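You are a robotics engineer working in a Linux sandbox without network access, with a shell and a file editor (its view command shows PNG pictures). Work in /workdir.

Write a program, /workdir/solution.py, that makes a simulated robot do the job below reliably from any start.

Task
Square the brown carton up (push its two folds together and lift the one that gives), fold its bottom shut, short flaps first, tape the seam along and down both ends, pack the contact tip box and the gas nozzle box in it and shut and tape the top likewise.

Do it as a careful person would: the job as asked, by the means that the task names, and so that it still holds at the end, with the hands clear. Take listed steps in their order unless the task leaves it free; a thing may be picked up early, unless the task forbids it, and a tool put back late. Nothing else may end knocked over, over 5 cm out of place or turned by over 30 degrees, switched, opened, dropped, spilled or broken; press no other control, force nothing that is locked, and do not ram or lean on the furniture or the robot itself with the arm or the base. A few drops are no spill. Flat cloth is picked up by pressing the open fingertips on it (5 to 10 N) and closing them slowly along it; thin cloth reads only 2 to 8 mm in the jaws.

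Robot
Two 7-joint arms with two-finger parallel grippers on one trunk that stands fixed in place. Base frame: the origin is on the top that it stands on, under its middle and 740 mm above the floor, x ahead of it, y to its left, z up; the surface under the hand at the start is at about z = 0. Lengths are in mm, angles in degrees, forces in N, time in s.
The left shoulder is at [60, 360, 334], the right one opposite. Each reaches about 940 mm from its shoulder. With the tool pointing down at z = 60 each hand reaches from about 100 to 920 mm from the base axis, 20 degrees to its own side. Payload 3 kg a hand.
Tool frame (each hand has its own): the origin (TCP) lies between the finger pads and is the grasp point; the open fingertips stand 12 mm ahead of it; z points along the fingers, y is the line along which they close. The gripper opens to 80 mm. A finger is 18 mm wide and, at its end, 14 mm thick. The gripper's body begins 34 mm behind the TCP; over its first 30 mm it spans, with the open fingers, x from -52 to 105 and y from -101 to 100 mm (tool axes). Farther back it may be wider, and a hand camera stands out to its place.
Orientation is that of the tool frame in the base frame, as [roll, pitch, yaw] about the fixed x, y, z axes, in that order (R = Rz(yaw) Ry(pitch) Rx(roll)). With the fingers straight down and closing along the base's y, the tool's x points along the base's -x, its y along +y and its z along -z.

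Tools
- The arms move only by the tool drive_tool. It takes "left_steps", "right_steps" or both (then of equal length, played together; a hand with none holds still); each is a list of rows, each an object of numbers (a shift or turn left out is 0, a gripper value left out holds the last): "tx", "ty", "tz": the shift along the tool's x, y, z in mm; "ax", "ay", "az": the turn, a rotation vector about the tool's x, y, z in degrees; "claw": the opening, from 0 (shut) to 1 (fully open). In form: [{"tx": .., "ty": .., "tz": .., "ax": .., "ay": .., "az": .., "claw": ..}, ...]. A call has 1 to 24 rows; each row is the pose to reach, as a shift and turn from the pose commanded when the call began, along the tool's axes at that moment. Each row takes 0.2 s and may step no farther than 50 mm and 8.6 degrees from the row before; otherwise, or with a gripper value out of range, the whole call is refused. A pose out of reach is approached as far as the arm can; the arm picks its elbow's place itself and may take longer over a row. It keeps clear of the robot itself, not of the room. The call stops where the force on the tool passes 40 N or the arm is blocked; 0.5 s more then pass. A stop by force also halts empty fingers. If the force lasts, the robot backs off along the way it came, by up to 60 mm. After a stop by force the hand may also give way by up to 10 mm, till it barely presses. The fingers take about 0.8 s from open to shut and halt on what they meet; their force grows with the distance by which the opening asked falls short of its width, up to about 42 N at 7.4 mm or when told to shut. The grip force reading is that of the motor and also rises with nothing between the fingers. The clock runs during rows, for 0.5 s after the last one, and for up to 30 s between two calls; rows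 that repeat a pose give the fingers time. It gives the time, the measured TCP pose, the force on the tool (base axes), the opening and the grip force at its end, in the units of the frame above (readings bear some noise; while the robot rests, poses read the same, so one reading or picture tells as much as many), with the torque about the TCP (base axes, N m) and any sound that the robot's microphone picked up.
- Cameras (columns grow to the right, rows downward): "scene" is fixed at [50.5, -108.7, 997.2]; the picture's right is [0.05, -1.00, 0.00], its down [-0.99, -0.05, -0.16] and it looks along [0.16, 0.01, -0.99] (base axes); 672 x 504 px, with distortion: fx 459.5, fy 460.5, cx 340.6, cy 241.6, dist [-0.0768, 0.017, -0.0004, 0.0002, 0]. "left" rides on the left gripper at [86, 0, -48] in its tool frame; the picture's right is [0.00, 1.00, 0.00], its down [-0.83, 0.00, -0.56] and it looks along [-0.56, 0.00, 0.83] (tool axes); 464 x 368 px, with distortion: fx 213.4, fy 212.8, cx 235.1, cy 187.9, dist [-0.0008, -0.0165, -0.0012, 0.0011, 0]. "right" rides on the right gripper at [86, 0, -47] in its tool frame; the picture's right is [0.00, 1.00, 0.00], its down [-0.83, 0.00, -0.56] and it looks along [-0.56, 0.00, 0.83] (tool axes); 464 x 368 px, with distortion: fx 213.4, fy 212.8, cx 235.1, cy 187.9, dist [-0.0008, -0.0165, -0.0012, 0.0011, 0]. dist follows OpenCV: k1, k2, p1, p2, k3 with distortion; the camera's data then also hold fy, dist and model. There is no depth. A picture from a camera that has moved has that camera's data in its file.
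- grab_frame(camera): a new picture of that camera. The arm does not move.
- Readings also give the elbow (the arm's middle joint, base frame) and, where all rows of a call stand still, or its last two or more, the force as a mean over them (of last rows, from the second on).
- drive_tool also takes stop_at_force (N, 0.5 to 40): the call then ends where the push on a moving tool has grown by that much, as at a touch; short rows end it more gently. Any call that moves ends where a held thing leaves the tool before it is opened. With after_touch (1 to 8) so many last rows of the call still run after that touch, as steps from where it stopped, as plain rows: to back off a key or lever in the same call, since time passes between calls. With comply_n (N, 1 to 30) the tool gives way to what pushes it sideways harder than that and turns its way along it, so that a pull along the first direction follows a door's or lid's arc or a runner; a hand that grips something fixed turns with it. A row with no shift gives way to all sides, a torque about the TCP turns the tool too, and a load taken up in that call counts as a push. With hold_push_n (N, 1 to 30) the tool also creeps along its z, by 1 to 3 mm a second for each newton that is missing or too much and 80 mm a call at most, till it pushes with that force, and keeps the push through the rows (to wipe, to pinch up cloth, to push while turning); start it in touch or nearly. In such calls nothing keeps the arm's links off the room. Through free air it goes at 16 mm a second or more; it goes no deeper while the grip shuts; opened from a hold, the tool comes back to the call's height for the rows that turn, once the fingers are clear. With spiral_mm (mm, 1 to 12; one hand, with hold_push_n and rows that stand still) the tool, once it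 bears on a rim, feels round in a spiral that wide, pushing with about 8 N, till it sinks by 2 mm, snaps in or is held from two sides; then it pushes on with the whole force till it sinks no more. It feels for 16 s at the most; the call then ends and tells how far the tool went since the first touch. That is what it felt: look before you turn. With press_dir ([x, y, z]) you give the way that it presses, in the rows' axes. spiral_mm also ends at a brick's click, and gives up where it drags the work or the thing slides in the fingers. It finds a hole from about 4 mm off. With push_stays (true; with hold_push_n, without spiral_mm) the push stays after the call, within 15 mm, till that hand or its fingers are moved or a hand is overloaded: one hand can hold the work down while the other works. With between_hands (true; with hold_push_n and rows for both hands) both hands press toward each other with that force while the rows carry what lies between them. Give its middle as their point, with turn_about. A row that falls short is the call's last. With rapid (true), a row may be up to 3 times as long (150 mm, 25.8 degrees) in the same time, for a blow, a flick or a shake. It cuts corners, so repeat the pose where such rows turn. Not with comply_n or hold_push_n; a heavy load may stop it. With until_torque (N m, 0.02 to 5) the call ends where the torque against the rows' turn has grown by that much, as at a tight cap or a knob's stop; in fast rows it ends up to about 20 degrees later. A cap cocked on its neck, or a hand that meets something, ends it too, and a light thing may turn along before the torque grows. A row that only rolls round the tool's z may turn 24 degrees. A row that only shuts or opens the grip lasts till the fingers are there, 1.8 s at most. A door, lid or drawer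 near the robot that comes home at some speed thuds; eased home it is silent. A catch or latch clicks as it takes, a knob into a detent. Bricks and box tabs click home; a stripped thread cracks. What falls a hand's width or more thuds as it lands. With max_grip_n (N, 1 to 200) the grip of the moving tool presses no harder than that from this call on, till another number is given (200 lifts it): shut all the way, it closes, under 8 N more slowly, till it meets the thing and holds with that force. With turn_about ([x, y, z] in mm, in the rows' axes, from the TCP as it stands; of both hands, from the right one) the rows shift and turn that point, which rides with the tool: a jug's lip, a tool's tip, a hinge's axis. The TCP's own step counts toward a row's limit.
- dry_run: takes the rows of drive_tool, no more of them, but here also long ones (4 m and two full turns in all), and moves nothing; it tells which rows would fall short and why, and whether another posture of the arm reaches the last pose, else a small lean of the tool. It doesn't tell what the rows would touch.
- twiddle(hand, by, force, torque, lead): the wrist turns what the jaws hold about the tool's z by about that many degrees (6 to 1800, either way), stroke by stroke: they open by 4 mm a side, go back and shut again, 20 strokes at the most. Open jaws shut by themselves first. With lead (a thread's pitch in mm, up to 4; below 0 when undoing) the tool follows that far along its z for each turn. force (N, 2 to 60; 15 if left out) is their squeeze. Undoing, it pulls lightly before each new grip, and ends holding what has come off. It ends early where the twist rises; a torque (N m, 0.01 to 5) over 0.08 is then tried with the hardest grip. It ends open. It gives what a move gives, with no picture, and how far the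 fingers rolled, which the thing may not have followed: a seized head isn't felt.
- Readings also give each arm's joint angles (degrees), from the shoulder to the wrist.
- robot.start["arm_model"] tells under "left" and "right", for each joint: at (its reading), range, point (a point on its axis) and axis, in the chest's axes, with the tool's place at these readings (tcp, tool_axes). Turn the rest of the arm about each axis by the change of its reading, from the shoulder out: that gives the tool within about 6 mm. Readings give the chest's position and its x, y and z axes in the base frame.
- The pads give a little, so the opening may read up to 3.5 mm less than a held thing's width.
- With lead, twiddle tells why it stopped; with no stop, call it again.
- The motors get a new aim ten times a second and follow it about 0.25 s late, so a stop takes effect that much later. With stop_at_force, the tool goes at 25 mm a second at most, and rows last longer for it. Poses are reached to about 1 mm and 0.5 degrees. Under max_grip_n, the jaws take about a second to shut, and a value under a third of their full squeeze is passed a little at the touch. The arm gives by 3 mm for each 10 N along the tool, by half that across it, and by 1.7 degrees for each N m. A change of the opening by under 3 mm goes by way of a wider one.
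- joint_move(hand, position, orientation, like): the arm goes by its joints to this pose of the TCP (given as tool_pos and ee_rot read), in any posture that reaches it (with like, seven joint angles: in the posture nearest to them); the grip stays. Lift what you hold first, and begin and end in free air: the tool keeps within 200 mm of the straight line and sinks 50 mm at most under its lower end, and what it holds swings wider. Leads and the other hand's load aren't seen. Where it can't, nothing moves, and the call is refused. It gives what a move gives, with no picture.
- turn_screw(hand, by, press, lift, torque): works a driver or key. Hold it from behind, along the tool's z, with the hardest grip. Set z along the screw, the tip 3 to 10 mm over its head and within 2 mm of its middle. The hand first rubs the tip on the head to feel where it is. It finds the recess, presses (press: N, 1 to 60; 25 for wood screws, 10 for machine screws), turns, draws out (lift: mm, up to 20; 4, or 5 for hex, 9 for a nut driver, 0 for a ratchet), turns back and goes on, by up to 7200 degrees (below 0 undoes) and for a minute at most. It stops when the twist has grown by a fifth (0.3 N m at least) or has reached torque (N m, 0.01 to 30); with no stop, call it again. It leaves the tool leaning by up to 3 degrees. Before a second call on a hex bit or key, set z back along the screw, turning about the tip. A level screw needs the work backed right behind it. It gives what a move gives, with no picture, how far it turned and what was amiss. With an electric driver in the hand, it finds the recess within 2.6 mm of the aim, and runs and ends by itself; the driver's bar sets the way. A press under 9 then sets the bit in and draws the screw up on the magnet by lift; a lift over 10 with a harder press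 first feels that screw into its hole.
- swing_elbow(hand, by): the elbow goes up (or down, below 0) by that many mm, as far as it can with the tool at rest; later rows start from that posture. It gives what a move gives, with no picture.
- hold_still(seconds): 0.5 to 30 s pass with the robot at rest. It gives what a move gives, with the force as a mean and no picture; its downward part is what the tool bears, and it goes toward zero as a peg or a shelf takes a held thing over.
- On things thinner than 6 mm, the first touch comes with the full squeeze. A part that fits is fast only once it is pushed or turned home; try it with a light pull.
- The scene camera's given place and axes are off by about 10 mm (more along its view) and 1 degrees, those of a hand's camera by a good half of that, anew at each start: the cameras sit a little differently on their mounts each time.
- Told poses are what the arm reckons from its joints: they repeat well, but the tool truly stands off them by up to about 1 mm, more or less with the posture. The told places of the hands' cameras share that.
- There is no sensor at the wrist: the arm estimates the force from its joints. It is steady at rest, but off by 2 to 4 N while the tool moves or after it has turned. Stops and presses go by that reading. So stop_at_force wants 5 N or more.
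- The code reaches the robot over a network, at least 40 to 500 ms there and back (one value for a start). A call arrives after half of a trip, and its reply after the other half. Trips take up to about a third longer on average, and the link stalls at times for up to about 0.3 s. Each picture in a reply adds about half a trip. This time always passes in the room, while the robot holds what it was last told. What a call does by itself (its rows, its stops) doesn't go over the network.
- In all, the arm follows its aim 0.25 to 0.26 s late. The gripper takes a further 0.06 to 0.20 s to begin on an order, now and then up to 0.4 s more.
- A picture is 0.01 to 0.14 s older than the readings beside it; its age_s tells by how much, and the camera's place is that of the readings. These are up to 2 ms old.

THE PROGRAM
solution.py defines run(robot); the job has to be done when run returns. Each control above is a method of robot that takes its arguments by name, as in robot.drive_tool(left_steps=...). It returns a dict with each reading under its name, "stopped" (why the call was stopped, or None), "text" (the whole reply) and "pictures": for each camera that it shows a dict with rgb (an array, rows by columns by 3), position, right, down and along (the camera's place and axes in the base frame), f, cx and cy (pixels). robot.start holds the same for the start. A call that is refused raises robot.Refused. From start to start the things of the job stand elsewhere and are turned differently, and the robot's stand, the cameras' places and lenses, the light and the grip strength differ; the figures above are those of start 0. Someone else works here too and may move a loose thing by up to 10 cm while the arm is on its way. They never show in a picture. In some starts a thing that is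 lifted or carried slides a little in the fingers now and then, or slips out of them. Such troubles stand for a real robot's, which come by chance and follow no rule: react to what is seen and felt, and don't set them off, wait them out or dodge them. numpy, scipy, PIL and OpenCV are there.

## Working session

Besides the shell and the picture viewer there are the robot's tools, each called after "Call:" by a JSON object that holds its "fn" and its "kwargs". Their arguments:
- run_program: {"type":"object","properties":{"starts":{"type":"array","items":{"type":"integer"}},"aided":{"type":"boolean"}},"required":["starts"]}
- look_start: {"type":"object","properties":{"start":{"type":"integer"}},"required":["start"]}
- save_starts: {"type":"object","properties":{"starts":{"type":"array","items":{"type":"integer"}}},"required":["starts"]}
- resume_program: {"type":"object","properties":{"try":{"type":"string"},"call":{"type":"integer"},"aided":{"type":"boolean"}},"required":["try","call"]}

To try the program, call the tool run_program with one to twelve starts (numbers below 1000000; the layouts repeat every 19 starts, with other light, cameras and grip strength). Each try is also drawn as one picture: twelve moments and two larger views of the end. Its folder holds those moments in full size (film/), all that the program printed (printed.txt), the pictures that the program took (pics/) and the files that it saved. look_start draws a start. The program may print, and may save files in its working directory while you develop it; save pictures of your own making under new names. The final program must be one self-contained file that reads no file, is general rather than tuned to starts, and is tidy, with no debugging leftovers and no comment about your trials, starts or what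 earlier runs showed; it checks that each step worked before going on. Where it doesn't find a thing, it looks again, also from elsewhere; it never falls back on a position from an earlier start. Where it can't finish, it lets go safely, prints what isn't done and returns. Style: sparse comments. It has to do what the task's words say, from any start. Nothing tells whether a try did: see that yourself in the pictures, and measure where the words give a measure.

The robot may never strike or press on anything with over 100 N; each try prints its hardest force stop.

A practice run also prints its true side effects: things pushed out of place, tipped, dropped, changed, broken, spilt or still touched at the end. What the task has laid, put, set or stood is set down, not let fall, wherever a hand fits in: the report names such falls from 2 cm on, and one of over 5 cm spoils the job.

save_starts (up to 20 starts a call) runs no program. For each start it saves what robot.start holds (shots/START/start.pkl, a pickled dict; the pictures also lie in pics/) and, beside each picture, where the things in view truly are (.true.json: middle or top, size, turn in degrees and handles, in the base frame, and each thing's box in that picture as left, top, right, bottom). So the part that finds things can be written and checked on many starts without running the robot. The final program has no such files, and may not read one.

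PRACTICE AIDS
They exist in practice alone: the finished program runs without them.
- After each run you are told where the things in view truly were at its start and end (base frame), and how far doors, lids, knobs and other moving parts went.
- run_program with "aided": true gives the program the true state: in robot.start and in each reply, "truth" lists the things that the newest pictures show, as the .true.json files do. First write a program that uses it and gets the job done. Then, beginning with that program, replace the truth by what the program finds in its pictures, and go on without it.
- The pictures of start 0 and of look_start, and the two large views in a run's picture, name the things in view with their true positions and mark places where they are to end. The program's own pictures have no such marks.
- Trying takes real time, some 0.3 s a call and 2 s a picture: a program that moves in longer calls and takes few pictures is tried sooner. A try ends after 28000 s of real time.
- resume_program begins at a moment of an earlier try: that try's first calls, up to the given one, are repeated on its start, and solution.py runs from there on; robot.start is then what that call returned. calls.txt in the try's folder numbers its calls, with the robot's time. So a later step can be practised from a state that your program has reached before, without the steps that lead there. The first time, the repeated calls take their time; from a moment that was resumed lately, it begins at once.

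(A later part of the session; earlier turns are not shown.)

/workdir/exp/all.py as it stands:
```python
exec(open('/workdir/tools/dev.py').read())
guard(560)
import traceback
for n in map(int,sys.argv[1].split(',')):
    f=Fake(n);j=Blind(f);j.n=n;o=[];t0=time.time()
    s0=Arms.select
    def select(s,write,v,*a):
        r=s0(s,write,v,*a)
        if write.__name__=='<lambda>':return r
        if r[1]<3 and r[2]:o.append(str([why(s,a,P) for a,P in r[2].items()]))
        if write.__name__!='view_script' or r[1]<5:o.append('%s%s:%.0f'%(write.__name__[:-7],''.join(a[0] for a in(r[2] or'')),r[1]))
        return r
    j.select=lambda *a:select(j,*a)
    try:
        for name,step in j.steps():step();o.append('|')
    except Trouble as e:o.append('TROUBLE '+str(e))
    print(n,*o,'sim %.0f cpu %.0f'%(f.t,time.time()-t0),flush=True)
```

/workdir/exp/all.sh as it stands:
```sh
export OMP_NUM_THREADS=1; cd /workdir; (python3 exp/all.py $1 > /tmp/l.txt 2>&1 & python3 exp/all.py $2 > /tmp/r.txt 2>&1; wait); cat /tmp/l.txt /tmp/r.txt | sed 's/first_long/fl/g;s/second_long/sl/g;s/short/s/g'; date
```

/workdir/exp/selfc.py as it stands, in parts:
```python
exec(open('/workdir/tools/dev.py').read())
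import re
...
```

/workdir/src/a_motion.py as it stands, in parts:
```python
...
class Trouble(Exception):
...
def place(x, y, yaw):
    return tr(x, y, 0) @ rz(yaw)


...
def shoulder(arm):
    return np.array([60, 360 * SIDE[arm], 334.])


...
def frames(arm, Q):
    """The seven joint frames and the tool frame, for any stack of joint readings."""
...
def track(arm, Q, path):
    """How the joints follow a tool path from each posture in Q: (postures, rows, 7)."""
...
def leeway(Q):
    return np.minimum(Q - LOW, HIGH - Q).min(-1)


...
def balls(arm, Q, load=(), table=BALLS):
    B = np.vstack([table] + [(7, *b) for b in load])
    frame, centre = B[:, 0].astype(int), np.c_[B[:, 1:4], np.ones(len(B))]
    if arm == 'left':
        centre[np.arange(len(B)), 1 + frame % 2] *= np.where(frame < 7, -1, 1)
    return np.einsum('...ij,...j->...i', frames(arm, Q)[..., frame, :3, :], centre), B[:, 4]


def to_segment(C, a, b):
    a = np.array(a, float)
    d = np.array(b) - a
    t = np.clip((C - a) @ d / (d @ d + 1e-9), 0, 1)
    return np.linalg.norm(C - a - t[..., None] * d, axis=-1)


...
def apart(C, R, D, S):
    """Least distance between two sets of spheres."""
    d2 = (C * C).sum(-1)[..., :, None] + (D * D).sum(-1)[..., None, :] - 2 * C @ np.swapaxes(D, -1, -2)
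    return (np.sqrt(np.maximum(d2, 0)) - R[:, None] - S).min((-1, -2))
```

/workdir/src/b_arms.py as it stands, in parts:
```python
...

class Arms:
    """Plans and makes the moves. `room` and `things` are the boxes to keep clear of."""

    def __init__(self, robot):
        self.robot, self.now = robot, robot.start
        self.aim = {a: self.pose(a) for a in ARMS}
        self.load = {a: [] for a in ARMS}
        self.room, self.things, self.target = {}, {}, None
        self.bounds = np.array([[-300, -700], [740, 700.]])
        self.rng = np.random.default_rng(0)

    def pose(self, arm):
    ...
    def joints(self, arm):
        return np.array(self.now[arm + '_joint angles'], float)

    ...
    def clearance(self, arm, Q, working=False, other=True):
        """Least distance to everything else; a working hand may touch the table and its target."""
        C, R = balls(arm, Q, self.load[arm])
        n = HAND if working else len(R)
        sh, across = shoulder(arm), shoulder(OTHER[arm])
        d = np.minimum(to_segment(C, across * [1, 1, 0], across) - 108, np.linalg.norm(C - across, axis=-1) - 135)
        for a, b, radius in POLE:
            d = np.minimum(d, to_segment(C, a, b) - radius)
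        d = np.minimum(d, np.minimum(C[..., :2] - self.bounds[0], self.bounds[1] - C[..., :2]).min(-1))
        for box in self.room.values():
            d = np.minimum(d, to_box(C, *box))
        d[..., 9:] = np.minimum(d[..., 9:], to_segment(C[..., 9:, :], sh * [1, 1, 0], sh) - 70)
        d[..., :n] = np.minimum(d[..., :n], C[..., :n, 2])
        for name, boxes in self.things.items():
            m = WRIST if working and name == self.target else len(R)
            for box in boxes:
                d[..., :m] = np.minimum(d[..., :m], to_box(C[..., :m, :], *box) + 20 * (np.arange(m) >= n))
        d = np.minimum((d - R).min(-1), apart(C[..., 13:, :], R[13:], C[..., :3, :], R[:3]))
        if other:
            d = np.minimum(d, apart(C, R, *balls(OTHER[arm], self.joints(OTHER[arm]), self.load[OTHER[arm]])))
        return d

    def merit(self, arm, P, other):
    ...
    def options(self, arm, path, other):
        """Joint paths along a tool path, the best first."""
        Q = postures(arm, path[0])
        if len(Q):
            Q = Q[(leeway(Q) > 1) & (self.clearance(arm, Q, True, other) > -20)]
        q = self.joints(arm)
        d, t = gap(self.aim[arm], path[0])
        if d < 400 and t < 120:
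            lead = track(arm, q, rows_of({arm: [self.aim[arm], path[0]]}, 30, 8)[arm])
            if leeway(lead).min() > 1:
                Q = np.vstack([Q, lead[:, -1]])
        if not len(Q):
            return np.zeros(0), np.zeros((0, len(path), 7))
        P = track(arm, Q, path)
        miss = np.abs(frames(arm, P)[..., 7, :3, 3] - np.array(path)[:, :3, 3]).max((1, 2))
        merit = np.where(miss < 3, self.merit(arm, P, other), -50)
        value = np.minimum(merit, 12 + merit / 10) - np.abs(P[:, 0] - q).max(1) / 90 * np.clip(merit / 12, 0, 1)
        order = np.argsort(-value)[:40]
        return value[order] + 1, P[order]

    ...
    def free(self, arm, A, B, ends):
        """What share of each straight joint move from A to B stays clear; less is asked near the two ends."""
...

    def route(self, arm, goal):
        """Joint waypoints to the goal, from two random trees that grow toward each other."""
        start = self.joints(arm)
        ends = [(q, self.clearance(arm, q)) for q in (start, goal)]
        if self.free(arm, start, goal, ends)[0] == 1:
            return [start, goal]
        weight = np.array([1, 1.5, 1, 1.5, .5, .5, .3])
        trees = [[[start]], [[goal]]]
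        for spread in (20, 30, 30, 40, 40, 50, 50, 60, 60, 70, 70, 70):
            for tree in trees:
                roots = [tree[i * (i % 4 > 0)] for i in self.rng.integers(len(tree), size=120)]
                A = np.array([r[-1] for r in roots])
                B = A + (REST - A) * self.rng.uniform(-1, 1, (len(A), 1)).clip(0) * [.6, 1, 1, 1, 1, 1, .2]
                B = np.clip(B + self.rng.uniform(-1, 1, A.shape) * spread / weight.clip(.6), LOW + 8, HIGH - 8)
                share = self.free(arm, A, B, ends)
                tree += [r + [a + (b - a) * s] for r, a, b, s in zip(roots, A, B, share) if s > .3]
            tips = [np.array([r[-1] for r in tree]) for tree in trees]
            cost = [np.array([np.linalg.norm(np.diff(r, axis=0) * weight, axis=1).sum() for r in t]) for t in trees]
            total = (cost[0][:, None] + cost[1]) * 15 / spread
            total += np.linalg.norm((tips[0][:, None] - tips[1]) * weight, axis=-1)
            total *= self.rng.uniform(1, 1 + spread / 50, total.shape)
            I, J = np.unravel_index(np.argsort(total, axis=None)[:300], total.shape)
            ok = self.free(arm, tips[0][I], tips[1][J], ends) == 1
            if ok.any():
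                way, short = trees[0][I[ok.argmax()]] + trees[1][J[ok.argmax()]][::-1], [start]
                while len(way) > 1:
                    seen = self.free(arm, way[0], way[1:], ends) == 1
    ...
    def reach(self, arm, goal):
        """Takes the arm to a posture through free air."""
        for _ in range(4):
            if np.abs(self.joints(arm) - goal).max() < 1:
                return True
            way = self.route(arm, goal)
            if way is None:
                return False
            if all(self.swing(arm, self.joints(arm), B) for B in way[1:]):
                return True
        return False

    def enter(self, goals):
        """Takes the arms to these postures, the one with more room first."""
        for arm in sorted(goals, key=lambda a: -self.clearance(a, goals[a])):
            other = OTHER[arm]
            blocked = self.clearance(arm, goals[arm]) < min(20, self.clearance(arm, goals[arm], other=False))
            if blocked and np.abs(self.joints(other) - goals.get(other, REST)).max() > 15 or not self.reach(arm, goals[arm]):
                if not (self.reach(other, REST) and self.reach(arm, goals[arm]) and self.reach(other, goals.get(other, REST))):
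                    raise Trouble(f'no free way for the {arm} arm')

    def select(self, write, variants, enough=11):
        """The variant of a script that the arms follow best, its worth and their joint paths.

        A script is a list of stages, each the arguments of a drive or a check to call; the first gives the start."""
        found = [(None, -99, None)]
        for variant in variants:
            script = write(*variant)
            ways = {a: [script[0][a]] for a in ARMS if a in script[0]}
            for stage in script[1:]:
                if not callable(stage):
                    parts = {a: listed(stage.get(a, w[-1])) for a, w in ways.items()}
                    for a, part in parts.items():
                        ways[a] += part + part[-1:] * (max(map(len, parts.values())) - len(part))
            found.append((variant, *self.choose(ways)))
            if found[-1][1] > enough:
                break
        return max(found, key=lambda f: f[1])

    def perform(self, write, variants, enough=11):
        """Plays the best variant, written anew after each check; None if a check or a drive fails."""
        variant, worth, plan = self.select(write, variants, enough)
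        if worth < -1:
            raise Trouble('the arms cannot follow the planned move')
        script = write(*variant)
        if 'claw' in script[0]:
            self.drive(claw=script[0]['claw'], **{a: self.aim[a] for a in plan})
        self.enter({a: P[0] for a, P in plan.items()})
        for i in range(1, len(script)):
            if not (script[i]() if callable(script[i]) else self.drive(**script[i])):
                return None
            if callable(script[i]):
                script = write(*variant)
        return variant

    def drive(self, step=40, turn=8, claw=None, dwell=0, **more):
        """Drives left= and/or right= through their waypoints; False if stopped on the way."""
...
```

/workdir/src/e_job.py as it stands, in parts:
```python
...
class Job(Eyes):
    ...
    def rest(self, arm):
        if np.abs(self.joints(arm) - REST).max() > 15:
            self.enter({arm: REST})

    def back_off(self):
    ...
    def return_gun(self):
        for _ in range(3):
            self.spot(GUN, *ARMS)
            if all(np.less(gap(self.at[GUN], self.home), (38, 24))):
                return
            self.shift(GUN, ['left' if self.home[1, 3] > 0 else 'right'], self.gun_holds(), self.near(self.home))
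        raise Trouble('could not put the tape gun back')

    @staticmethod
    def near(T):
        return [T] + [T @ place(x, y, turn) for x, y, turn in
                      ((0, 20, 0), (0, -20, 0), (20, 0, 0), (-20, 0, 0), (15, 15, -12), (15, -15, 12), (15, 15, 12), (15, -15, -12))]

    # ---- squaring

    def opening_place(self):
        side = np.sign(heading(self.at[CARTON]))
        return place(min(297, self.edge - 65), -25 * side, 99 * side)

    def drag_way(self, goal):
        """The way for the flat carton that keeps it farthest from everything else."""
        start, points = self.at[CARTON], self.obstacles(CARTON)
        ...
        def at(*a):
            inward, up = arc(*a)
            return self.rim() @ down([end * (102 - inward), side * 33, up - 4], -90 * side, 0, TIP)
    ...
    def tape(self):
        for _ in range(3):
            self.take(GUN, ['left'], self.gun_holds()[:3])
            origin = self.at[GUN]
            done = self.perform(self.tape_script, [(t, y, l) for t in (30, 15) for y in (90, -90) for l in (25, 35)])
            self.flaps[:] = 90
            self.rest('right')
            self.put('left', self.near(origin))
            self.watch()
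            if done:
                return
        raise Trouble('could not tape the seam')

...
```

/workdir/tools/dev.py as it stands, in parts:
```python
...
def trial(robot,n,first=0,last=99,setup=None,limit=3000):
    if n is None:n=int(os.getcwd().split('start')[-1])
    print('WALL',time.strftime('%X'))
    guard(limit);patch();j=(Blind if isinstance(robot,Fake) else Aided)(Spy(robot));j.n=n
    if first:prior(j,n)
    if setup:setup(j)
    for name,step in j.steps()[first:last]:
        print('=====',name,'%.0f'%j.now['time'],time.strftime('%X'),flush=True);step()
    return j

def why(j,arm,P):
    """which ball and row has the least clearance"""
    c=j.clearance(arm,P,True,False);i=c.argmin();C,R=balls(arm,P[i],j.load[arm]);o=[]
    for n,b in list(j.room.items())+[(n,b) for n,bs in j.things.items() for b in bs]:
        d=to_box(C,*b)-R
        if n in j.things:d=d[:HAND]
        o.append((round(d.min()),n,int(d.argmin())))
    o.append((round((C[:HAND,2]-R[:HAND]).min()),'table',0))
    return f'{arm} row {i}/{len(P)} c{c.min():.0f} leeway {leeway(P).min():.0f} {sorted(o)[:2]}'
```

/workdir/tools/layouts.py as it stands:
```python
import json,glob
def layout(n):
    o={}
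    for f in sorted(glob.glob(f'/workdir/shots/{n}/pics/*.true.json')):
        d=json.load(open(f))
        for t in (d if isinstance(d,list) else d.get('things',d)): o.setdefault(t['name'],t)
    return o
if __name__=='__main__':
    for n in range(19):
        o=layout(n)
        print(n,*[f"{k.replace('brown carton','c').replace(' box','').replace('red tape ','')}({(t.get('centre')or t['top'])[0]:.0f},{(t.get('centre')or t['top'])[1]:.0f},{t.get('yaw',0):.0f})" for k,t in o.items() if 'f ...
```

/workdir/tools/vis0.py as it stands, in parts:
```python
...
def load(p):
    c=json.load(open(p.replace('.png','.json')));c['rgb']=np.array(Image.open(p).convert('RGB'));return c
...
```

```bash
cd /workdir; python3 - <<'E'
p='src/b_arms.py';s=open(p).read()
old=s[s.index("        sh, across = shoulder"):s.index("        for box in self.room")]
new='''        d = np.minimum(C[..., :2] - self.bounds[0], self.bounds[1] - C[..., :2]).min(-1)
        for a, b, radius in POSTS:
            d = np.minimum(d, to_segment(C, a, b) - radius)
'''
s=s.replace(old,new)
s=s.replace("""        d[..., 9:] = np.minimum(d[..., 9:], to_segment(C[..., 9:, :], sh * [1, 1, 0], sh) - 70)
""","")
s=s.replace("""        if other:
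            d = np.minimum(d, apart(C, R, *balls(OTHER[arm], self.joints(OTHER[arm]), self.load[OTHER[arm]])))
        return d
""","""        d = np.minimum(d, apart(C[..., 9:, :], R[9:], *balls(arm, Q, table=STUMP)) - 18)
        q = self.joints(OTHER[arm])
        d = np.minimum(d, apart(C, R, *balls(OTHER[arm], q, table=STUMP)) - 22)
        return np.minimum(d, apart(C, R, *balls(OTHER[arm], q, self.load[OTHER[arm]])) - 8) if other else d
""")
old=s[s.index("POLE = "):s.index("\n\n\nclass Arms")]
s=s.replace(old,"""POSTS = (((0, 0, 0), (0, 0, 40), 55), ((-100, 0, 98), (45, 0, 98), 30), ((0, 0, 0), (-170, 0, 1000), 30),
         ((-15, 360, 20), (60, 360, 20), 100), ((-15, -360, 20), (60, -360, 20), 100))""")
open(p,'w').write(s)
p='tools/dev.py';s=open(p).read()
s=s.replace("""    print('WALL',time.strftime('%X'))
""","""    if not isinstance(robot,Fake):sys.stdout=open('log.txt','w',buffering=1)
""")
s=s.replace("""        print('=====',name,'%.0f'%j.now['time'],time.strftime('%X'),flush=True);step()
""","""        print('=====',name,'%.0f'%j.now['time'],time.strftime('%X'),flush=True)
        try:step()
        except Exception as e:
            import traceback;traceback.print_exc(file=sys.stdout);print('FAILED',name,repr(e),file=sys.__stdout__);break
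""")
s=s.replace("""    o.append((round((C[:HAND,2]""","""    o.append((round(apart(C[9:],R[9:],*balls(arm,P[i],table=STUMP))-18),'stump',0))
    o.append((round((C[:HAND,2]""")
open(p,'w').write(s)
E
bash exp/all.sh 0,2,6,8 1,7,12,17 | cut -c1-900
```

```text
0 | pickr:3 putr:10 | pickr:15 putr:14 pickl:10 putl:12 | dragl:7 squarelr:6 | rolllr:15 | sr:13 sr:16 fllr:15 slr:15 | pickl:14 tapelr:10 putl:14 | rolllr:10 | pickl:13 packl:14 pickr:15 packr:15 | sr:14 sr:15 fllr:13 slr:14 | pickl:15 tapelr:14 putl:15 | pickr:12 TROUBLE no free way for the right arm sim 782 cpu 47
2 | pickr:9 putr:13 | pickl:16 putl:14 pickl:14 putl:15 | dragl:12 squarelr:6 | rolllr:15 | sr:13 sr:16 fllr:15 slr:15 | pickl:10 tapelr:7 putl:11 | rolllr:10 | pickr:13 packr:16 pickl:15 packl:12 | sl:11 sr:15 fllr:13 slr:14 | pickl:15 tapelr:14 putl:15 | pickr:14 putr:11 | sim 813 cpu 37
6 | pickr:7 putr:13 | pickl:15 putl:15 ["left row 4/8 c1 leeway 9 [(61, 'stump', 0), (87, 'contact tip box', 17)]"] pickl:1 putl:10 | dragl:14 squarelr:6 | rolllr:15 | sr:13 sr:16 fllr:15 slr:15 | pickl:10 tapelr:7 putl:11 | rolllr:10 | pickl:11 packl:14 pickl:15 packl:12 | sl:11 sr:15 fllr:13 slr:14 | pickl:15 tapelr:14 putl:15 | pickr:12 putr:9 | sim 818 cpu 34
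8 | pickr:4 putr:10 | pickr:15 putr:14 pickl:9 putl:12 | dragl:3 squarelr:6 | rolllr:15 | sl:13 sr:15 fllr:15 slr:15 | pickl:14 tapelr:10 putl:14 | rolllr:10 | pickr:14 packr:15 pickl:13 packl:12 | sl:11 sr:15 fllr:13 slr:14 | pickl:16 tapelr:14 putl:15 | pickr:12 putr:4 | sim 802 cpu 39
1 | | pickr:9 putr:11 | dragr:15 squarelr:5 | rolllr:9 | sl:10 sr:15 fllr:14 slr:15 | pickl:9 ["left row 1/68 c74 leeway 33 [(74, 'stump', 0), (160, 'brown carton', 17)]", "right row 32/68 c3 leeway 13 [(121, 'leaflet', 19), (136, 'stump', 0)]"] tapelr:3 putl:5 | rolllr:6 | pickr:10 packr:15 pickl:4 packl:10 | sr:7 sr:15 fllr:11 slr:14 | pickl:9 tapelr:9 putl:5 | | sim 702 cpu 45
7 | | pickl:9 putl:10 ["right row 4/8 c0 leeway 1 [(41, 'stump', 0), (80, 'gas nozzle box', 17)]"] pickr:1 putr:15 | dragr:14 squarelr:6 | rolllr:11 | sl:13 sr:15 fllr:15 slr:15 | pickl:13 tapelr:14 putl:10 | rolllr:10 | pickl:13 packl:14 pickr:13 packr:15 | sr:11 sr:15 fllr:13 slr:14 | pickl:13 tapelr:14 putl:10 | | sim 705 cpu 25
12 | | pickr:14 putr:9 pickl:9 putl:11 | dragr:15 squarelr:6 | rolllr:11 | sl:13 sr:15 fllr:15 slr:15 | pickl:13 tapelr:14 putl:10 | rolllr:10 | pickr:9 packr:14 pickl:10 packl:13 | sr:11 sr:16 fllr:14 slr:14 | pickl:13 tapelr:14 putl:10 | | sim 727 cpu 28
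17 | | pickl:15 putl:14 pickr:10 putr:10 | dragr:13 squarelr:6 | rolllr:9 | sl:13 sr:15 fllr:15 slr:15 | pickl:14 tapelr:6 putl:14 | ["left row 28/30 c-8 leeway 8 [(16, 'red tape gun', 17), (42, 'red tape gun', 16)]", "right row 16/30 c47 leeway 14 [(47, 'table', 0), (107, 'brown carton', 17)]"] rolllr:-3 TROUBLE the arms cannot follow the planned move sim 382 cpu 20
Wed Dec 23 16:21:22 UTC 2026
```

```bash
cd /workdir; python3 - <<'E'
p='src/b_arms.py';s=open(p).read()
s=s.replace("""        order = np.argsort(-value)[:40]
""","""        for bad in self.shunned[arm]:
            value -= 8 * (np.abs(P[:, 0] - bad).max(1) < 25)
        order = np.argsort(-value)[:40]
""")
s=s.replace("""        self.load = {a: [] for a in ARMS}
""","""        self.load, self.shunned = {a: [] for a in ARMS}, {a: [] for a in ARMS}
""")
s=s.replace("""        trees = [[[start]], [[goal]]]
        for spread in (20, 30, 30, 40, 40, 50, 50, 60, 60, 70, 70, 70):
            for tree in trees:
""","""        trees = [[[q]] + self.exits(arm, q, ends) for q in (start, goal)]
        for spread in (0, 20, 30, 30, 40, 40, 50, 50, 60, 60, 70, 70, 70):
            for tree in trees if spread else ():
""")
s=s.replace("total = (cost[0][:, None] + cost[1]) * 15 / spread","total = (cost[0][:, None] + cost[1]) * 15 / max(spread, 15)")
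s=s.replace("""    def route(self, arm, goal):
""","""    def exits(self, arm, q, ends):
        \"\"\"Clear ways out of a posture on which the tool rises and draws away from its shoulder.\"\"\"
        T, found = frames(arm, q)[7], []
        out = (T[:3, 3] - shoulder(arm)) * [1, 1, 0]
        out /= np.linalg.norm(out)
        for way in ((0, 0, 1), out + (0, 0, 1), out + (0, 0, .3), (1, 0, .4), -T[:3, 2]):
            P = np.vstack([q, track(arm, q, [tr(np.array(way) * d) @ T for d in range(25, 201, 25)])[0, 1::2]])
            n = np.cumprod((self.free(arm, P[:-1], P[1:], ends) == 1) & (leeway(P[1:]) > 3)).sum()
            found += [list(P[:k + 1]) for k in range(1, n + 1)]
        return found

    def route(self, arm, goal):
""")
old=s[s.index("    def enter(self, goals):"):s.index("    def select(")]
new='''    def enter(self, goals):
        """Takes the arms to these postures, the one with more room first; a posture that fails is shunned."""
        for arm in sorted(goals, key=lambda a: -self.clearance(a, goals[a])):
            other = OTHER[arm]
            blocked = self.clearance(arm, goals[arm]) < min(20, self.clearance(arm, goals[arm], other=False))
            if blocked and np.abs(self.joints(other) - goals.get(other, REST)).max() > 15 or not self.reach(arm, goals[arm]):
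                if not (self.reach(other, REST) and self.reach(arm, goals[arm]) and self.reach(other, goals.get(other, REST))):
                    self.shunned[arm].append(goals[arm])
                    return False
        return True

'''
s=s.replace(old,new)
old=s[s.index("        variant, worth, plan = self.select(write, variants, enough)"):s.index("        for i in range(1, len(script)):")]
new='''        for _ in range(4):
            variant, worth, plan = self.select(write, variants, enough)
            if worth < -2:
                raise Trouble('the arms cannot follow the planned move')
            script = write(*variant)
            if 'claw' in script[0]:
                self.drive(claw=script[0]['claw'], **{a: self.aim[a] for a in plan})
            if self.enter({a: P[0] for a, P in plan.items()}):
                break
        else:
            raise Trouble('no free way for the arms')
        self.shunned = {a: [] for a in ARMS}
'''
s=s.replace(old,new)
s=s.replace("""            if not (script[i]() if callable(script[i]) else self.drive(**script[i])):
                return None
""","""            if not (script[i]() if callable(script[i]) else self.drive(**script[i])):
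                if not callable(script[i]) and not self.now['stopped']:
                    self.shunned = {a: [plan[a][0]] if a in plan else [] for a in ARMS}
                return None
""")
open(p,'w').write(s)
p='src/e_job.py';s=open(p).read()
s=s.replace("""            self.enter({arm: REST})
""","""            self.enter({arm: REST})
""")
s=s.replace("""            origin = self.at[GUN]
""","""            origin = self.at[GUN]
            if self.home[1, 3] > 0:
                origin = self.home if self.stance == 'upright' else tr(0, max(0, 470 - self.home[1, 3])) @ self.home
""")
open(p,'w').write(s)
E
cat > solution.py <<'E'
exec(open('/workdir/tools/dev.py').read())
def run(robot):
    trial(robot,None,limit=2000)
E
bash exp/all.sh 0,16 17,13 | cut -c1-900
```

```text
0 | pickr:3 putr:10 | pickr:15 putr:14 pickl:10 putl:12 | dragl:7 squarelr:6 | rolllr:15 | sr:13 sr:16 fllr:15 slr:15 | pickl:14 tapelr:10 putl:14 | rolllr:10 | pickl:13 packl:14 pickr:15 packr:15 | sr:14 sr:15 fllr:13 slr:14 | pickl:15 tapelr:14 putl:15 | pickr:12 pickr:12 ["right row 3/7 c-7 leeway 8 [(-7, 'stump', 0), (129, 'table', 0)]"] putr:-3 TROUBLE the arms cannot follow the planned move sim 815 cpu 36
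16 | pickr:11 putr:13 | pickl:9 putl:14 pickr:13 putr:13 | dragl:13 squarelr:6 | rolllr:15 | sr:13 sr:16 fllr:15 slr:15 | pickl:10 tapelr:7 putl:11 | rolllr:10 | pickr:12 packr:15 pickl:15 packl:12 | sl:11 sr:15 fllr:13 slr:14 | pickl:15 tapelr:14 putl:15 | pickr:14 putr:11 | sim 833 cpu 30
17 | | pickl:15 putl:14 pickr:10 putr:10 | dragr:13 squarelr:6 | rolllr:9 | sl:13 sr:15 fllr:15 slr:15 | pickl:14 tapelr:6 putl:14 | rolllr:8 | pickr:9 packr:14 pickl:13 packl:12 | sl:11 sr:15 fllr:13 slr:14 | pickl:14 tapelr:14 putl:14 | | sim 705 cpu 27
13 | | pickl:15 putl:13 pickr:15 putr:10 | dragr:13 squarelr:6 | rolllr:9 | sl:13 sr:15 fllr:15 slr:15 | pickl:15 tapelr:6 putl:15 | rolllr:7 | pickl:13 packl:15 pickr:9 packr:15 | sr:11 sr:15 fllr:13 slr:14 | pickl:15 tapelr:14 putl:15 | | sim 714 cpu 24
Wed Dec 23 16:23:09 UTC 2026
```

```bash
cd /workdir; python3 - <<'E'
p='src/e_job.py';s=open(p).read()
old=s[s.index("        return [T] + [T @ place"):s.index("    # ---- squaring")]
s=s.replace(old,"""        return [T] + [T @ place(r * cos(a), r * sin(a), turn) for r, turns in ((18, (0,)), (30, (0, 16, -16)))
                      for turn in turns for a in (90, -90, 45, -45, 0, 180)]

""")
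s=s.replace("(38, 24)","(41, 25)")
open(p,'w').write(s)
E
bash exp/all.sh 0 8 | cut -c1-900
```

```text
0 | pickr:3 putr:10 | pickr:15 putr:14 pickl:10 putl:12 | dragl:7 squarelr:6 | rolllr:15 | sr:13 sr:16 fllr:15 slr:15 | pickl:14 tapelr:10 putl:14 | rolllr:10 | pickl:13 packl:14 pickr:15 packr:15 | sr:14 sr:15 fllr:13 slr:14 | pickl:15 tapelr:14 putl:15 | pickr:10 ["right row 3/7 c3 leeway 10 [(3, 'stump', 0), (129, 'table', 0)]"] putr:2 | sim 829 cpu 37
8 | pickr:4 putr:10 | pickr:15 putr:14 pickl:9 putl:12 | dragl:3 squarelr:6 | rolllr:15 | sl:13 sr:15 fllr:15 slr:15 | pickl:14 tapelr:10 putl:14 | rolllr:10 | pickr:14 packr:15 pickl:13 packl:12 | sl:11 sr:15 fllr:13 slr:14 | pickl:16 tapelr:14 putl:15 | pickr:12 pickr:12 putr:11 | sim 826 cpu 41
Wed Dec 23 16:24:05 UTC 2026
```

Call:
{"fn": "run_program", "kwargs": {"starts": [7,2,1,0,13], "aided": true}}

```text
start 7: the program ran to its end; ended at 201 s after 122 calls; force stops 0; side effects: none; picture: runs/039_start7/film.png
truly, at the start (base frame, mm): contact tip box middle [154.0, -220.0, 14.0], turned 167.0 degrees; brown carton inside top [196.0, 168.0, 74.0], turned 21.0 degrees; gas nozzle box middle [101.0, -29.0, 18.0], turned -88.0 degrees; red tape gun middle [246.0, 475.0, 29.0], turned 180.0 degrees; brown carton back top flap middle [283.0, 331.0, 11.0], turned to 0.0 degrees (shut 90.0, open 0.0); brown carton back wall middle [312.0, 255.0, 11.0], turned to 178.0 degrees (shut 90.0, open 0.0); brown carton front top flap middle [152.0, 280.0, 2.0], turned to 0.0 degrees (shut 90.0, open 0.0); brown carton right bottom flap middle [368.0, 194.0, 4.0], turned to -0.0 degrees (shut 90.0, open 0.0); brown carton left top flap middle [126.0, 266.0, 8.0], turned to 0.0 degrees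 (shut 90.0, open 0.0); brown carton back bottom flap middle [342.0, 180.0, 11.0], turned to 0.0 degrees (shut 90.0, open 0.0); brown carton left wall middle [154.0, 194.0, 8.0], turned to 2.0 degrees (shut 90.0, open 0.0)
truly, at the end (base frame, mm): brown carton middle [268.0, -101.0, 2.0], turned 98.0 degrees; contact tip box middle [87.0, -184.0, 14.0], turned 150.0 degrees; brown carton inside top [307.0, -95.0, 74.0], turned 98.0 degrees; gas nozzle box middle [368.0, -481.0, 18.0], turned 0.0 degrees; brown carton left bottom flap middle [349.0, -119.0, 8.0], turned to 0.3 degrees (shut 90.0, open 0.0); brown carton right bottom flap middle [320.0, 79.0, 4.0], turned to 0.0 degrees (shut 90.0, open 0.0); brown carton back bottom flap middle [328.0, 50.0, 11.0], turned to 0.0 degrees (shut 90.0, open 0.0); brown carton front bottom flap middle [349.0, -89.0, 2.0], turned to 0.1 degrees (shut 90.0, open 0.0); brown carton left wall middle [272.0, -130.0, 8.0], turned to 2.0 degrees (shut 90.0, open 0.0); brown carton right wall middle [244.0, 68.0, 4.0], turned to 2.0 degrees (shut 90.0, open 0.0); brown carton back wall middle [248.0, 38.0, 11.0], turned to 178.0 degrees (shut 90.0, open 0.0); brown carton left top flap middle [196.0, -141.0, 8.0], turned to -0.0 degrees (shut 90.0, open 0.0); brown carton front top flap middle [188.0, -112.0, 2.0], turned to 0.1 degrees (shut 90.0, open 0.0); brown carton back top flap middle [167.0, 26.0, 11.0], turned to 0.0 degrees (shut 90.0, open 0.0); red tape gun middle [246.0, 475.0, 29.0], turned 180.0 degrees
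truly, parts that move: brown carton back top flap turns from 90 (shut) to 0 (open) degrees: 0 at the start, 0 to 0 on the way, 0 at the end; brown carton back wall turns from 90 (shut) to 0 (open) degrees: 178 at the start, 178 to 178 on the way, 178 at the end; brown carton front top flap turns from 90 (shut) to 0 (open) degrees: 0 at the start, 0 to 0.1 on the way, 0.1 at the end; brown carton right bottom flap turns from 90 (shut) to 0 (open) degrees: -0 at the start, -0 to -0 on the way, 0 at the end; brown carton left top flap turns from 90 (shut) to 0 (open) degrees: 0 at the start, 0 to 0 on the way, -0 at the end; brown carton back bottom flap turns from 90 (shut) to 0 (open) degrees: 0 at the start, 0 to 0 on the way, 0 at the end; brown carton left wall turns from 90 (shut) to 0 (open) degrees: 2 at the start, 2 to 2 on the way, 2 at the end; brown carton front bottom flap turns from 90 (shut) to 0 (open) degrees: 0 at the start, 0 to 0.1 on the way, 0.1 at the end
FAILED square the carton Trouble('could not draw the flat carton to the middle')

start 2: the program ran to its end; ended at 820 s after 462 calls; force stops 5, the hardest at 44 N; side effects: none; picture: runs/039_start2/film.png
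truly, at the start (base frame, mm): contact tip box middle [312.0, 47.0, 14.0], turned 60.0 degrees; brown carton inside top [130.0, -124.0, 74.0], turned -92.0 degrees; gas nozzle box middle [349.0, -90.0, 18.0], turned -96.0 degrees; leaflet middle [572.0, -322.0, 128.0], turned -98.0 degrees; drive roller box middle [695.0, 300.0, 16.0], turned -90.0 degrees; red tape gun middle [134.0, -580.0, 29.0], turned -11.0 degrees; brown carton back top flap middle [246.0, -268.0, 11.0], turned to 0.0 degrees (shut 90.0, open 0.0)
truly, at the end (base frame, mm): brown carton middle [218.0, -198.0, 117.0], turned -78.0 degrees; contact tip box middle [498.0, -5.0, 14.0], turned -7.0 degrees; brown carton inside top [288.0, -183.0, 156.0], turned -78.0 degrees; gas nozzle box middle [445.0, 480.0, 18.0], turned 0.0 degrees; brown carton back bottom flap middle [324.0, -175.0, 165.0], turned to 85.7 degrees (shut 90.0, open 0.0); brown carton left bottom flap middle [274.0, -118.0, 159.0], turned to 89.4 degrees (shut 90.0, open 0.0); brown carton front bottom flap middle [253.0, -190.0, 165.0], turned to 85.8 degrees (shut 90.0, open 0.0); brown carton back wall middle [359.0, -167.0, 117.0], turned to 90.2 degrees (shut 90.0, open 0.0); brown carton right bottom flap middle [303.0, -247.0, 159.0], turned to 89.4 degrees (shut 90.0, open 0.0); brown carton left wall middle [267.0, -83.0, 117.0], turned to 89.8 degrees (shut 90.0, open 0.0); brown carton back top flap middle [358.0, -168.0, 35.0], turned to 0.8 degrees (shut 90.0, open 0.0); brown carton left top flap middle [267.0, -83.0, 39.0], turned to -0.5 degrees (shut 90.0, open 0.0); brown carton front top flap middle [219.0, -198.0, 35.0], turned to 0.9 degrees (shut 90.0, open 0.0); red tape gun middle [521.0, 240.0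, 29.0], turned 90.0 degrees; leaflet middle [572.0, -322.0, 128.0], turned -98.0 degrees; orange spatter blanket middle [245.0, 489.0, 23.0], its own corners [[226.0, 500.0, 1.0], [197.0, 356.0, 27.0], [240.0, 479.0, 67.0], [319.0, 645.0, 6.0]], 24% lying open
truly, parts that move: brown carton back top flap turns from 90 (shut) to 0 (open) degrees: 0 at the start, -2.3 to 1.1 on the way, 0.8 at the end; brown carton back wall turns from 90 (shut) to 0 (open) degrees: 178 at the start, 47.3 to 178 on the way, 90.2 at the end; brown carton back bottom flap turns from 90 (shut) to 0 (open) degrees: 0 at the start, -7.8 to 90 on the way, 85.7 at the end; brown carton front top flap turns from 90 (shut) to 0 (open) degrees: 0 at the start, 0 to 5.3 on the way, 0.9 at the end; brown carton left top flap turns from 90 (shut) to 0 (open) degrees: 0 at the start, -4.6 to 0 on the way, -0.5 at the end; brown carton left wall turns from 90 (shut) to 0 (open) degrees: 2 at the start, 2 to 132.7 on the way, 89.8 at the end; brown carton front bottom flap turns from 90 (shut) to 0 (open) degrees: 0 at the start, -0.5 to 88.6 on the way, 85.8 at the end; brown carton left bottom flap turns from 90 (shut) to 0 (open) degrees: 0 at the start, -7.4 to 106.4 on the way, 89.4 at the end
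FAILED stand it upright Trouble('the arms cannot follow the planned move')

start 1: the program ran to its end; ended at 510 s after 320 calls; force stops 5, the hardest at 48 N; side effects: tape gun is still touched; picture: runs/039_start1/film.png
truly, at the start (base frame, mm): brown carton middle [248.0, 112.0, 2.0], turned 87.0 degrees; contact tip box middle [249.0, -139.0, 14.0], turned 136.0 degrees; brown carton inside top [287.0, 109.0, 74.0], turned 87.0 degrees; gas nozzle box middle [96.0, -111.0, 18.0], turned 31.0 degrees; brown carton back bottom flap middle [336.0, 247.0, 11.0], turned to 0.0 degrees (shut 90.0, open 0.0); brown carton back wall middle [255.0, 251.0, 11.0], turned to 178.0 degrees (shut 90.0, open 0.0); brown carton front bottom flap middle [329.0, 107.0, 2.0], turned to 0.0 degrees (shut 90.0, open 0.0); brown carton left bottom flap middle [323.0, 77.0, 8.0], turned to 0.0 degrees (shut 90.0, open 0.0); brown carton back top flap middle [174.0, 255.0, 11.0], turned to 0.0 degrees (shut 90.0, open 0.0); brown carton left wall middle [246.0, 81.0, 8.0], turned to 2.0 degrees (shut 90.0, open 0.0)
truly, at the end (base frame, mm): brown carton middle [277.0, 90.0, 117.0], turned 98.0 degrees; gas nozzle box middle [90.0, -117.0, 18.0], turned 24.0 degrees; red tape gun middle [187.0, 502.0, 83.0], turned -171.0 degrees; brown carton right bottom flap middle [196.0, 146.0, 160.0], turned to 86.4 degrees (shut 90.0, open 0.0); brown carton front top flap middle [276.0, 90.0, 35.0], turned to 0.8 degrees (shut 90.0, open 0.0)
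truly, parts that move: brown carton back bottom flap turns from 90 (shut) to 0 (open) degrees: 0 at the start, -1.1 to 89.6 on the way, 42.8 at the end; brown carton back wall turns from 90 (shut) to 0 (open) degrees: 178 at the start, 47.6 to 178 on the way, 90.5 at the end; brown carton front bottom flap turns from 90 (shut) to 0 (open) degrees: 0 at the start, -1.2 to 90 on the way, 39.4 at the end; brown carton left bottom flap turns from 90 (shut) to 0 (open) degrees: 0 at the start, 0 to 105.6 on the way, 86.1 at the end; brown carton back top flap turns from 90 (shut) to 0 (open) degrees: 0 at the start, 0 to 2.7 on the way, 1.2 at the end; brown carton left wall turns from 90 (shut) to 0 (open) degrees: 2 at the start, 2 to 132.4 on the way, 89.5 at the end; brown carton left top flap turns from 90 (shut) to 0 (open) degrees: 0 at the start, 0 to 0.4 on the way, 0.3 at the end; brown carton front top flap turns from 90 (shut) to 0 (open) degrees: 0 at the start, -2.6 to 1.5 on the way, 0.8 at the end
FAILED tape the bottom Trouble('the arms cannot follow the planned move')

start 0: the program ran to its end; ended at 436 s after 276 calls; force stops 3, the hardest at 51 N; side effects: tape gun is still touched; picture: runs/039_start0/film.png
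truly, at the start (base frame, mm): contact tip box middle [228.0, 131.0, 14.0], turned -118.0 degrees; brown carton inside top [127.0, -211.0, 74.0], turned -65.0 degrees; gas nozzle box middle [312.0, 36.0, 18.0], turned 96.0 degrees; leaflet middle [545.0, -143.0, 128.0], turned -84.0 degrees; brown carton right top flap middle [305.0, -315.0, 4.0], turned to -0.0 degrees (shut 90.0, open 0.0); red tape gun middle [150.0, -508.0, 29.0], turned -9.0 degrees; brown carton back top flap middle [296.0, -286.0, 11.0], turned to 0.0 degrees (shut 90.0, open 0.0); brown carton right wall middle [235.0, -348.0, 4.0], turned to 2.0 degrees (shut 90.0, open 0.0); brown carton back wall middle [222.0, -321.0, 11.0], turned to 178.0 degrees (shut 90.0, open 0.0); brown carton back bottom flap middle [149.0, -356.0, 11.0], turned to 0.0 degrees (shut 90.0, open 0.0); brown carton front top flap middle [236.0, -160.0, 2.0], turned to 0.0 degrees (shut 90.0, open 0.0)
truly, at the end (base frame, mm): brown carton middle [159.0, 89.0, 117.0], turned -83.0 degrees; contact tip box middle [95.0, 120.0, 14.0], turned 180.0 degrees; brown carton inside top [231.0, 98.0, 156.0], turned -83.0 degrees; gas nozzle box middle [444.0, -479.0, 18.0], turned 0.0 degrees; red tape gun middle [524.0, 348.0, 91.0], turned 117.0 degrees; drive roller box middle [695.0, 400.0, 16.0], turned -90.0 degrees; brown carton back top flap middle [302.0, 106.0, 35.0], turned to 0.1 degrees (shut 90.0, open 0.0); brown carton back bottom flap middle [280.0, 103.0, 190.0], turned to 38.4 degrees (shut 90.0, open 0.0); brown carton left bottom flap middle [222.0, 164.0, 161.0], turned to 86.4 degrees (shut 90.0, open 0.0); leaflet middle [592.0, -144.0, 128.0], turned -95.0 degrees; orange spatter blanket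 middle [244.0, 589.0, 23.0], its own corners [[226.0, 600.0, 1.0], [197.0, 456.0, 27.0], [240.0, 579.0, 67.0], [319.0, 745.0, 6.0]], 24% lying open; brown carton right bottom flap middle [239.0, 32.0, 161.0], turned to 86.0 degrees (shut 90.0, open 0.0); brown carton right wall middle [244.0, -3.0, 117.0], turned to 89.5 degrees (shut 90.0, open 0.0); brown carton front bottom flap middle [183.0, 92.0, 189.0], turned to 42.2 degrees (shut 90.0, open 0.0); red blanket tray middle [580.0, 750.0, 15.0], turned -90.0 degrees
truly, parts that move: brown carton right top flap turns from 90 (shut) to 0 (open) degrees: -0 at the start, -0 to 0.1 on the way, 0.1 at the end; brown carton back top flap turns from 90 (shut) to 0 (open) degrees: 0 at the start, -1.8 to 1.1 on the way, 0.1 at the end; brown carton right wall turns from 90 (shut) to 0 (open) degrees: 2 at the start, 2 to 132.8 on the way, 89.5 at the end; brown carton back wall turns from 90 (shut) to 0 (open) degrees: 178 at the start, 47.2 to 178 on the way, 90.5 at the end; brown carton back bottom flap turns from 90 (shut) to 0 (open) degrees: 0 at the start, -1.2 to 90 on the way, 38.4 at the end; brown carton front top flap turns from 90 (shut) to 0 (open) degrees: 0 at the start, -0.7 to 5.2 on the way, 1.2 at the end; brown carton front bottom flap turns from 90 (shut) to 0 (open) degrees: 0 at the start, -0.8 to 88.8 on the way, 42.2 at the end; brown carton left bottom flap turns from 90 (shut) to 0 (open) degrees: 0 at the start, -0.1 to 106.3 on the way, 86.4 at the end
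FAILED tape the bottom Trouble('the arms cannot follow the planned move')

start 13: the program ran to its end; ended at 585 s after 354 calls; force stops 3, the hardest at 51 N; side effects: tape gun is still touched; picture: runs/039_start13/film.png
truly, at the start (base frame, mm): brown carton middle [291.0, 247.0, 2.0], turned 155.0 degrees; contact tip box middle [359.0, -116.0, 14.0], turned -52.0 degrees; brown carton inside top [308.0, 282.0, 74.0], turned 155.0 degrees; gas nozzle box middle [276.0, 11.0, 18.0], turned 128.0 degrees; red tape gun middle [322.0, 507.0, 29.0], turned 170.0 degrees; brown carton front bottom flap middle [326.0, 320.0, 2.0], turned to 0.0 degrees (shut 90.0, open 0.0); brown carton left bottom flap middle [351.0, 304.0, 8.0], turned to 0.0 degrees (shut 90.0, open 0.0); brown carton left top flap middle [285.0, 164.0, 8.0], turned to 0.0 degrees (shut 90.0, open 0.0); brown carton back bottom flap middle [199.0, 380.0, 11.0], turned to 0.0 degrees (shut 90.0, open 0.0); brown carton left wall middle [318.0, 234.0, 8.0], turned to 2.0 degrees (shut 90.0, open 0.0); brown carton front top flap middle [256.0, 173.0, 2.0], turned to 0.0 degrees (shut 90.0, open 0.0)
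truly, at the end (base frame, mm): brown carton middle [315.0, 180.0, 117.0], turned 113.0 degrees; contact tip box middle [121.0, -121.0, 14.0], turned 90.0 degrees; brown carton inside top [249.0, 152.0, 156.0], turned 113.0 degrees; gas nozzle box middle [345.0, -400.0, 18.0], turned -180.0 degrees; red tape gun middle [322.0, 510.0, 91.0], turned 170.0 degrees; brown carton front top flap middle [314.0, 180.0, 35.0], turned to 1.3 degrees (shut 90.0, open 0.0); brown carton front bottom flap middle [282.0, 166.0, 162.0], turned to 90.2 degrees (shut 90.0, open 0.0); brown carton back bottom flap middle [216.0, 137.0, 162.0], turned to 90.2 degrees (shut 90.0, open 0.0); brown carton back wall middle [183.0, 123.0, 117.0], turned to 90.1 degrees (shut 90.0, open 0.0); brown carton back top flap middle [183.0, 123.0, 35.0], turned to -0.4 degrees (shut 90.0, open 0.0); brown carton left bottom flap middle [275.0, 91.0, 158.0], turned to 89.8 degrees (shut 90.0, open 0.0)
truly, parts that move: brown carton front bottom flap turns from 90 (shut) to 0 (open) degrees: 0 at the start, -1 to 90.3 on the way, 90.2 at the end; brown carton left bottom flap turns from 90 (shut) to 0 (open) degrees: 0 at the start, 0 to 106.9 on the way, 89.8 at the end; brown carton left top flap turns from 90 (shut) to 0 (open) degrees: 0 at the start, 0 to 0 on the way, 0 at the end; brown carton back bottom flap turns from 90 (shut) to 0 (open) degrees: 0 at the start, -1.2 to 90.3 on the way, 90.2 at the end; brown carton left wall turns from 90 (shut) to 0 (open) degrees: 2 at the start, 2 to 133.4 on the way, 89.9 at the end; brown carton front top flap turns from 90 (shut) to 0 (open) degrees: 0 at the start, -1.7 to 6.2 on the way, 1.3 at the end; brown carton back top flap turns from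 90 (shut) to 0 (open) degrees: 0 at the start, -14.8 to 0.9 on the way, -0.4 at the end; brown carton right top flap turns from 90 (shut) to 0 (open) degrees: -0 at the start, -0.1 to -0 on the way, -0.1 at the end
FAILED tape the bottom Trouble('the arms cannot follow the planned move')
```

```bash
cd /workdir
cat > tools/lg.sh <<'E'
# lg.sh RUN START FROM TO : log lines between two patterns
f=$(ls -d /workdir/runs/$1_start$2)/log.txt; sed -n "/$3/,/${4:-ZZZZ}/p" $f | sed 's/  */ /g;s/\[ /[/g;s/brown carton/c/g;s/stopped in row/STOP/;s/; the commanded.*//' | if [ -z "$Q" ]; then sed 's/ q\[[^]]*\]//'; else cat; fi | cut -c1-${W:-150}
E
bash tools/lg.sh 039 7 "= square" | head -42
```

```text
===== square the carton 63 16:25:50
 > drag_script ['right', 0, 0, 90] 14 r[3 61 79 114 -66 69 -2] m26 c68 0.1s
64 r p[416 -480 80] lag[-0.1 -0.1 0. ] 0.3d F[0 1 0] w80 
 see c flat [261.4 193.1] 21.0 [0. 0. 0. 0.] left wall=2
72 r p[261 193 40] lag[-0.2 -0.4 -0.5] 0.2d F[-2 -2 0] w80 
74 r p[262 194 25] lag[0.3 0.6 1.6] 0.0d F[0 -4 2] w80 
75 r p[262 194 24] lag[0.3 0.6 2.4] 0.2d F[-1 -5 4] w80 
86 r p[296 -24 24] lag[-0.5 0.8 2.4] 0.5d F[-1 -1 3] w80 
88 r p[296 -26 141] lag[-0.5 -0.8 0. ] 0.4d F[2 -4 0] w80 
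88 r p[297 -26 141] lag[-0.3 -0.5 -0.3] 0.4d F[2 -4 0] w80 
92 l p[533 401 399] lag[0.1 -0.6 -0.4] 0.2d F[-1 1 1] w80 
 see c flat [279. -9.4] 60.0 [0. 0. 0. 0.] left wall=2 right wall=2
 > drag_script ['left', 0, 0, 90] 14 l[36 -2 24 151 2 32 -152] m23 c118 0.1s
103 l p[407 165 230] lag[0.2 -0.2 -0.1] 0.2d F[2 -2 4] w80 
 see c flat [279. -9.4] 60.0 [0. 0. 0. 0.] left wall=2
110 l p[279 -10 39] lag[0.1 -0.1 -0.8] 0.1d F[1 1 5] w80 
111 l p[279 -9 24] lag[0.1 -0. 1.4] 0.2d F[2 1 9] w80 
112 l p[279 -9 24] lag[0.1 -0. 2.4] 0.2d F[1 2 12] w80 
116 l p[298 -26 24] lag[1.3 -0.6 2.3] 0.3d F[3 0 11] w80 
117 l p[297 -25 141] lag[0.2 0. 0.1] 0.1d F[1 -1 5] w80 
118 l p[297 -25 141] lag[0. 0. 0.1] 0.1d F[1 -2 5] w80 
121 r p[533 -401 399] lag[-0.1 0.2 -0.5] 0.1d F[-1 0 -1] w80 
 see c flat [292.7 -22.7] 82.0 [0. 0. 0. 0.] left wall=2 right wall=2
 > drag_script ['left', 0, 0, 90] 15 l[45 0 13 147 0 32 -129] m26 c116 0.1s
130 l p[407 166 230] lag[-0.1 -0. -0.3] 0.2d F[1 0 5] w80 
 see c flat [292.7 -22.7] 82.0 [0. 0. 0. 0.] left wall=2
134 l p[293 -23 40] lag[0.2 -0.6 0.1] 0.3d F[2 -1 6] w80 
136 l p[293 -23 24] lag[0.4 -0.3 1.4] 0.3d F[0 0 10] w80 
137 l p[293 -23 24] lag[0.3 -0.6 2.4] 0.3d F[2 2 12] w80 
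139 l p[298 -26 24] lag[0.7 -0.8 2.4] 0.3d F[0 0 11] w80 
141 l p[297 -24 141] lag[-0.3 0.6 -0.2] 0.1d F[1 -1 3] w80 
142 l p[297 -25 140] lag[-0.2 0.3 -0.4] 0.1d F[1 0 3] w80 
145 r p[533 -401 400] lag[0.1 0.3 -0.2] 0.2d F[0 1 -2] w80 
 see c flat [292.3 -24.4] 84.0 [0. 0. 0. 0.] left wall=2 right wall=2
 > drag_script ['left', 0, 0, 90] 15 l[44 1 15 147 0 32 -127] m27 c117 0.1s
154 l p[407 165 230] lag[-0.2 -0.3 -0.1] 0.2d F[2 -2 4] w80 
 see c flat [292.3 -24.4] 84.0 [0. 0. 0. 0.] left wall=2
160 l p[292 -24 40] lag[0.1 0.4 0.3] 0.2d F[0 0 6] w80 
162 l p[293 -24 24] lag[0.3 -0. 1.2] 0.3d F[1 0 10] w80 
163 l p[293 -24 24] lag[0.4 -0. 2.5] 0.3d F[0 1 12] w80 
165 l p[298 -26 24] lag[1. -0.5 2.4] 0.4d F[1 -2 10] w80 
167 l p[297 -25 141] lag[-0.2 0.4 0.6] 0.2d F[0 -1 3] w80 
```

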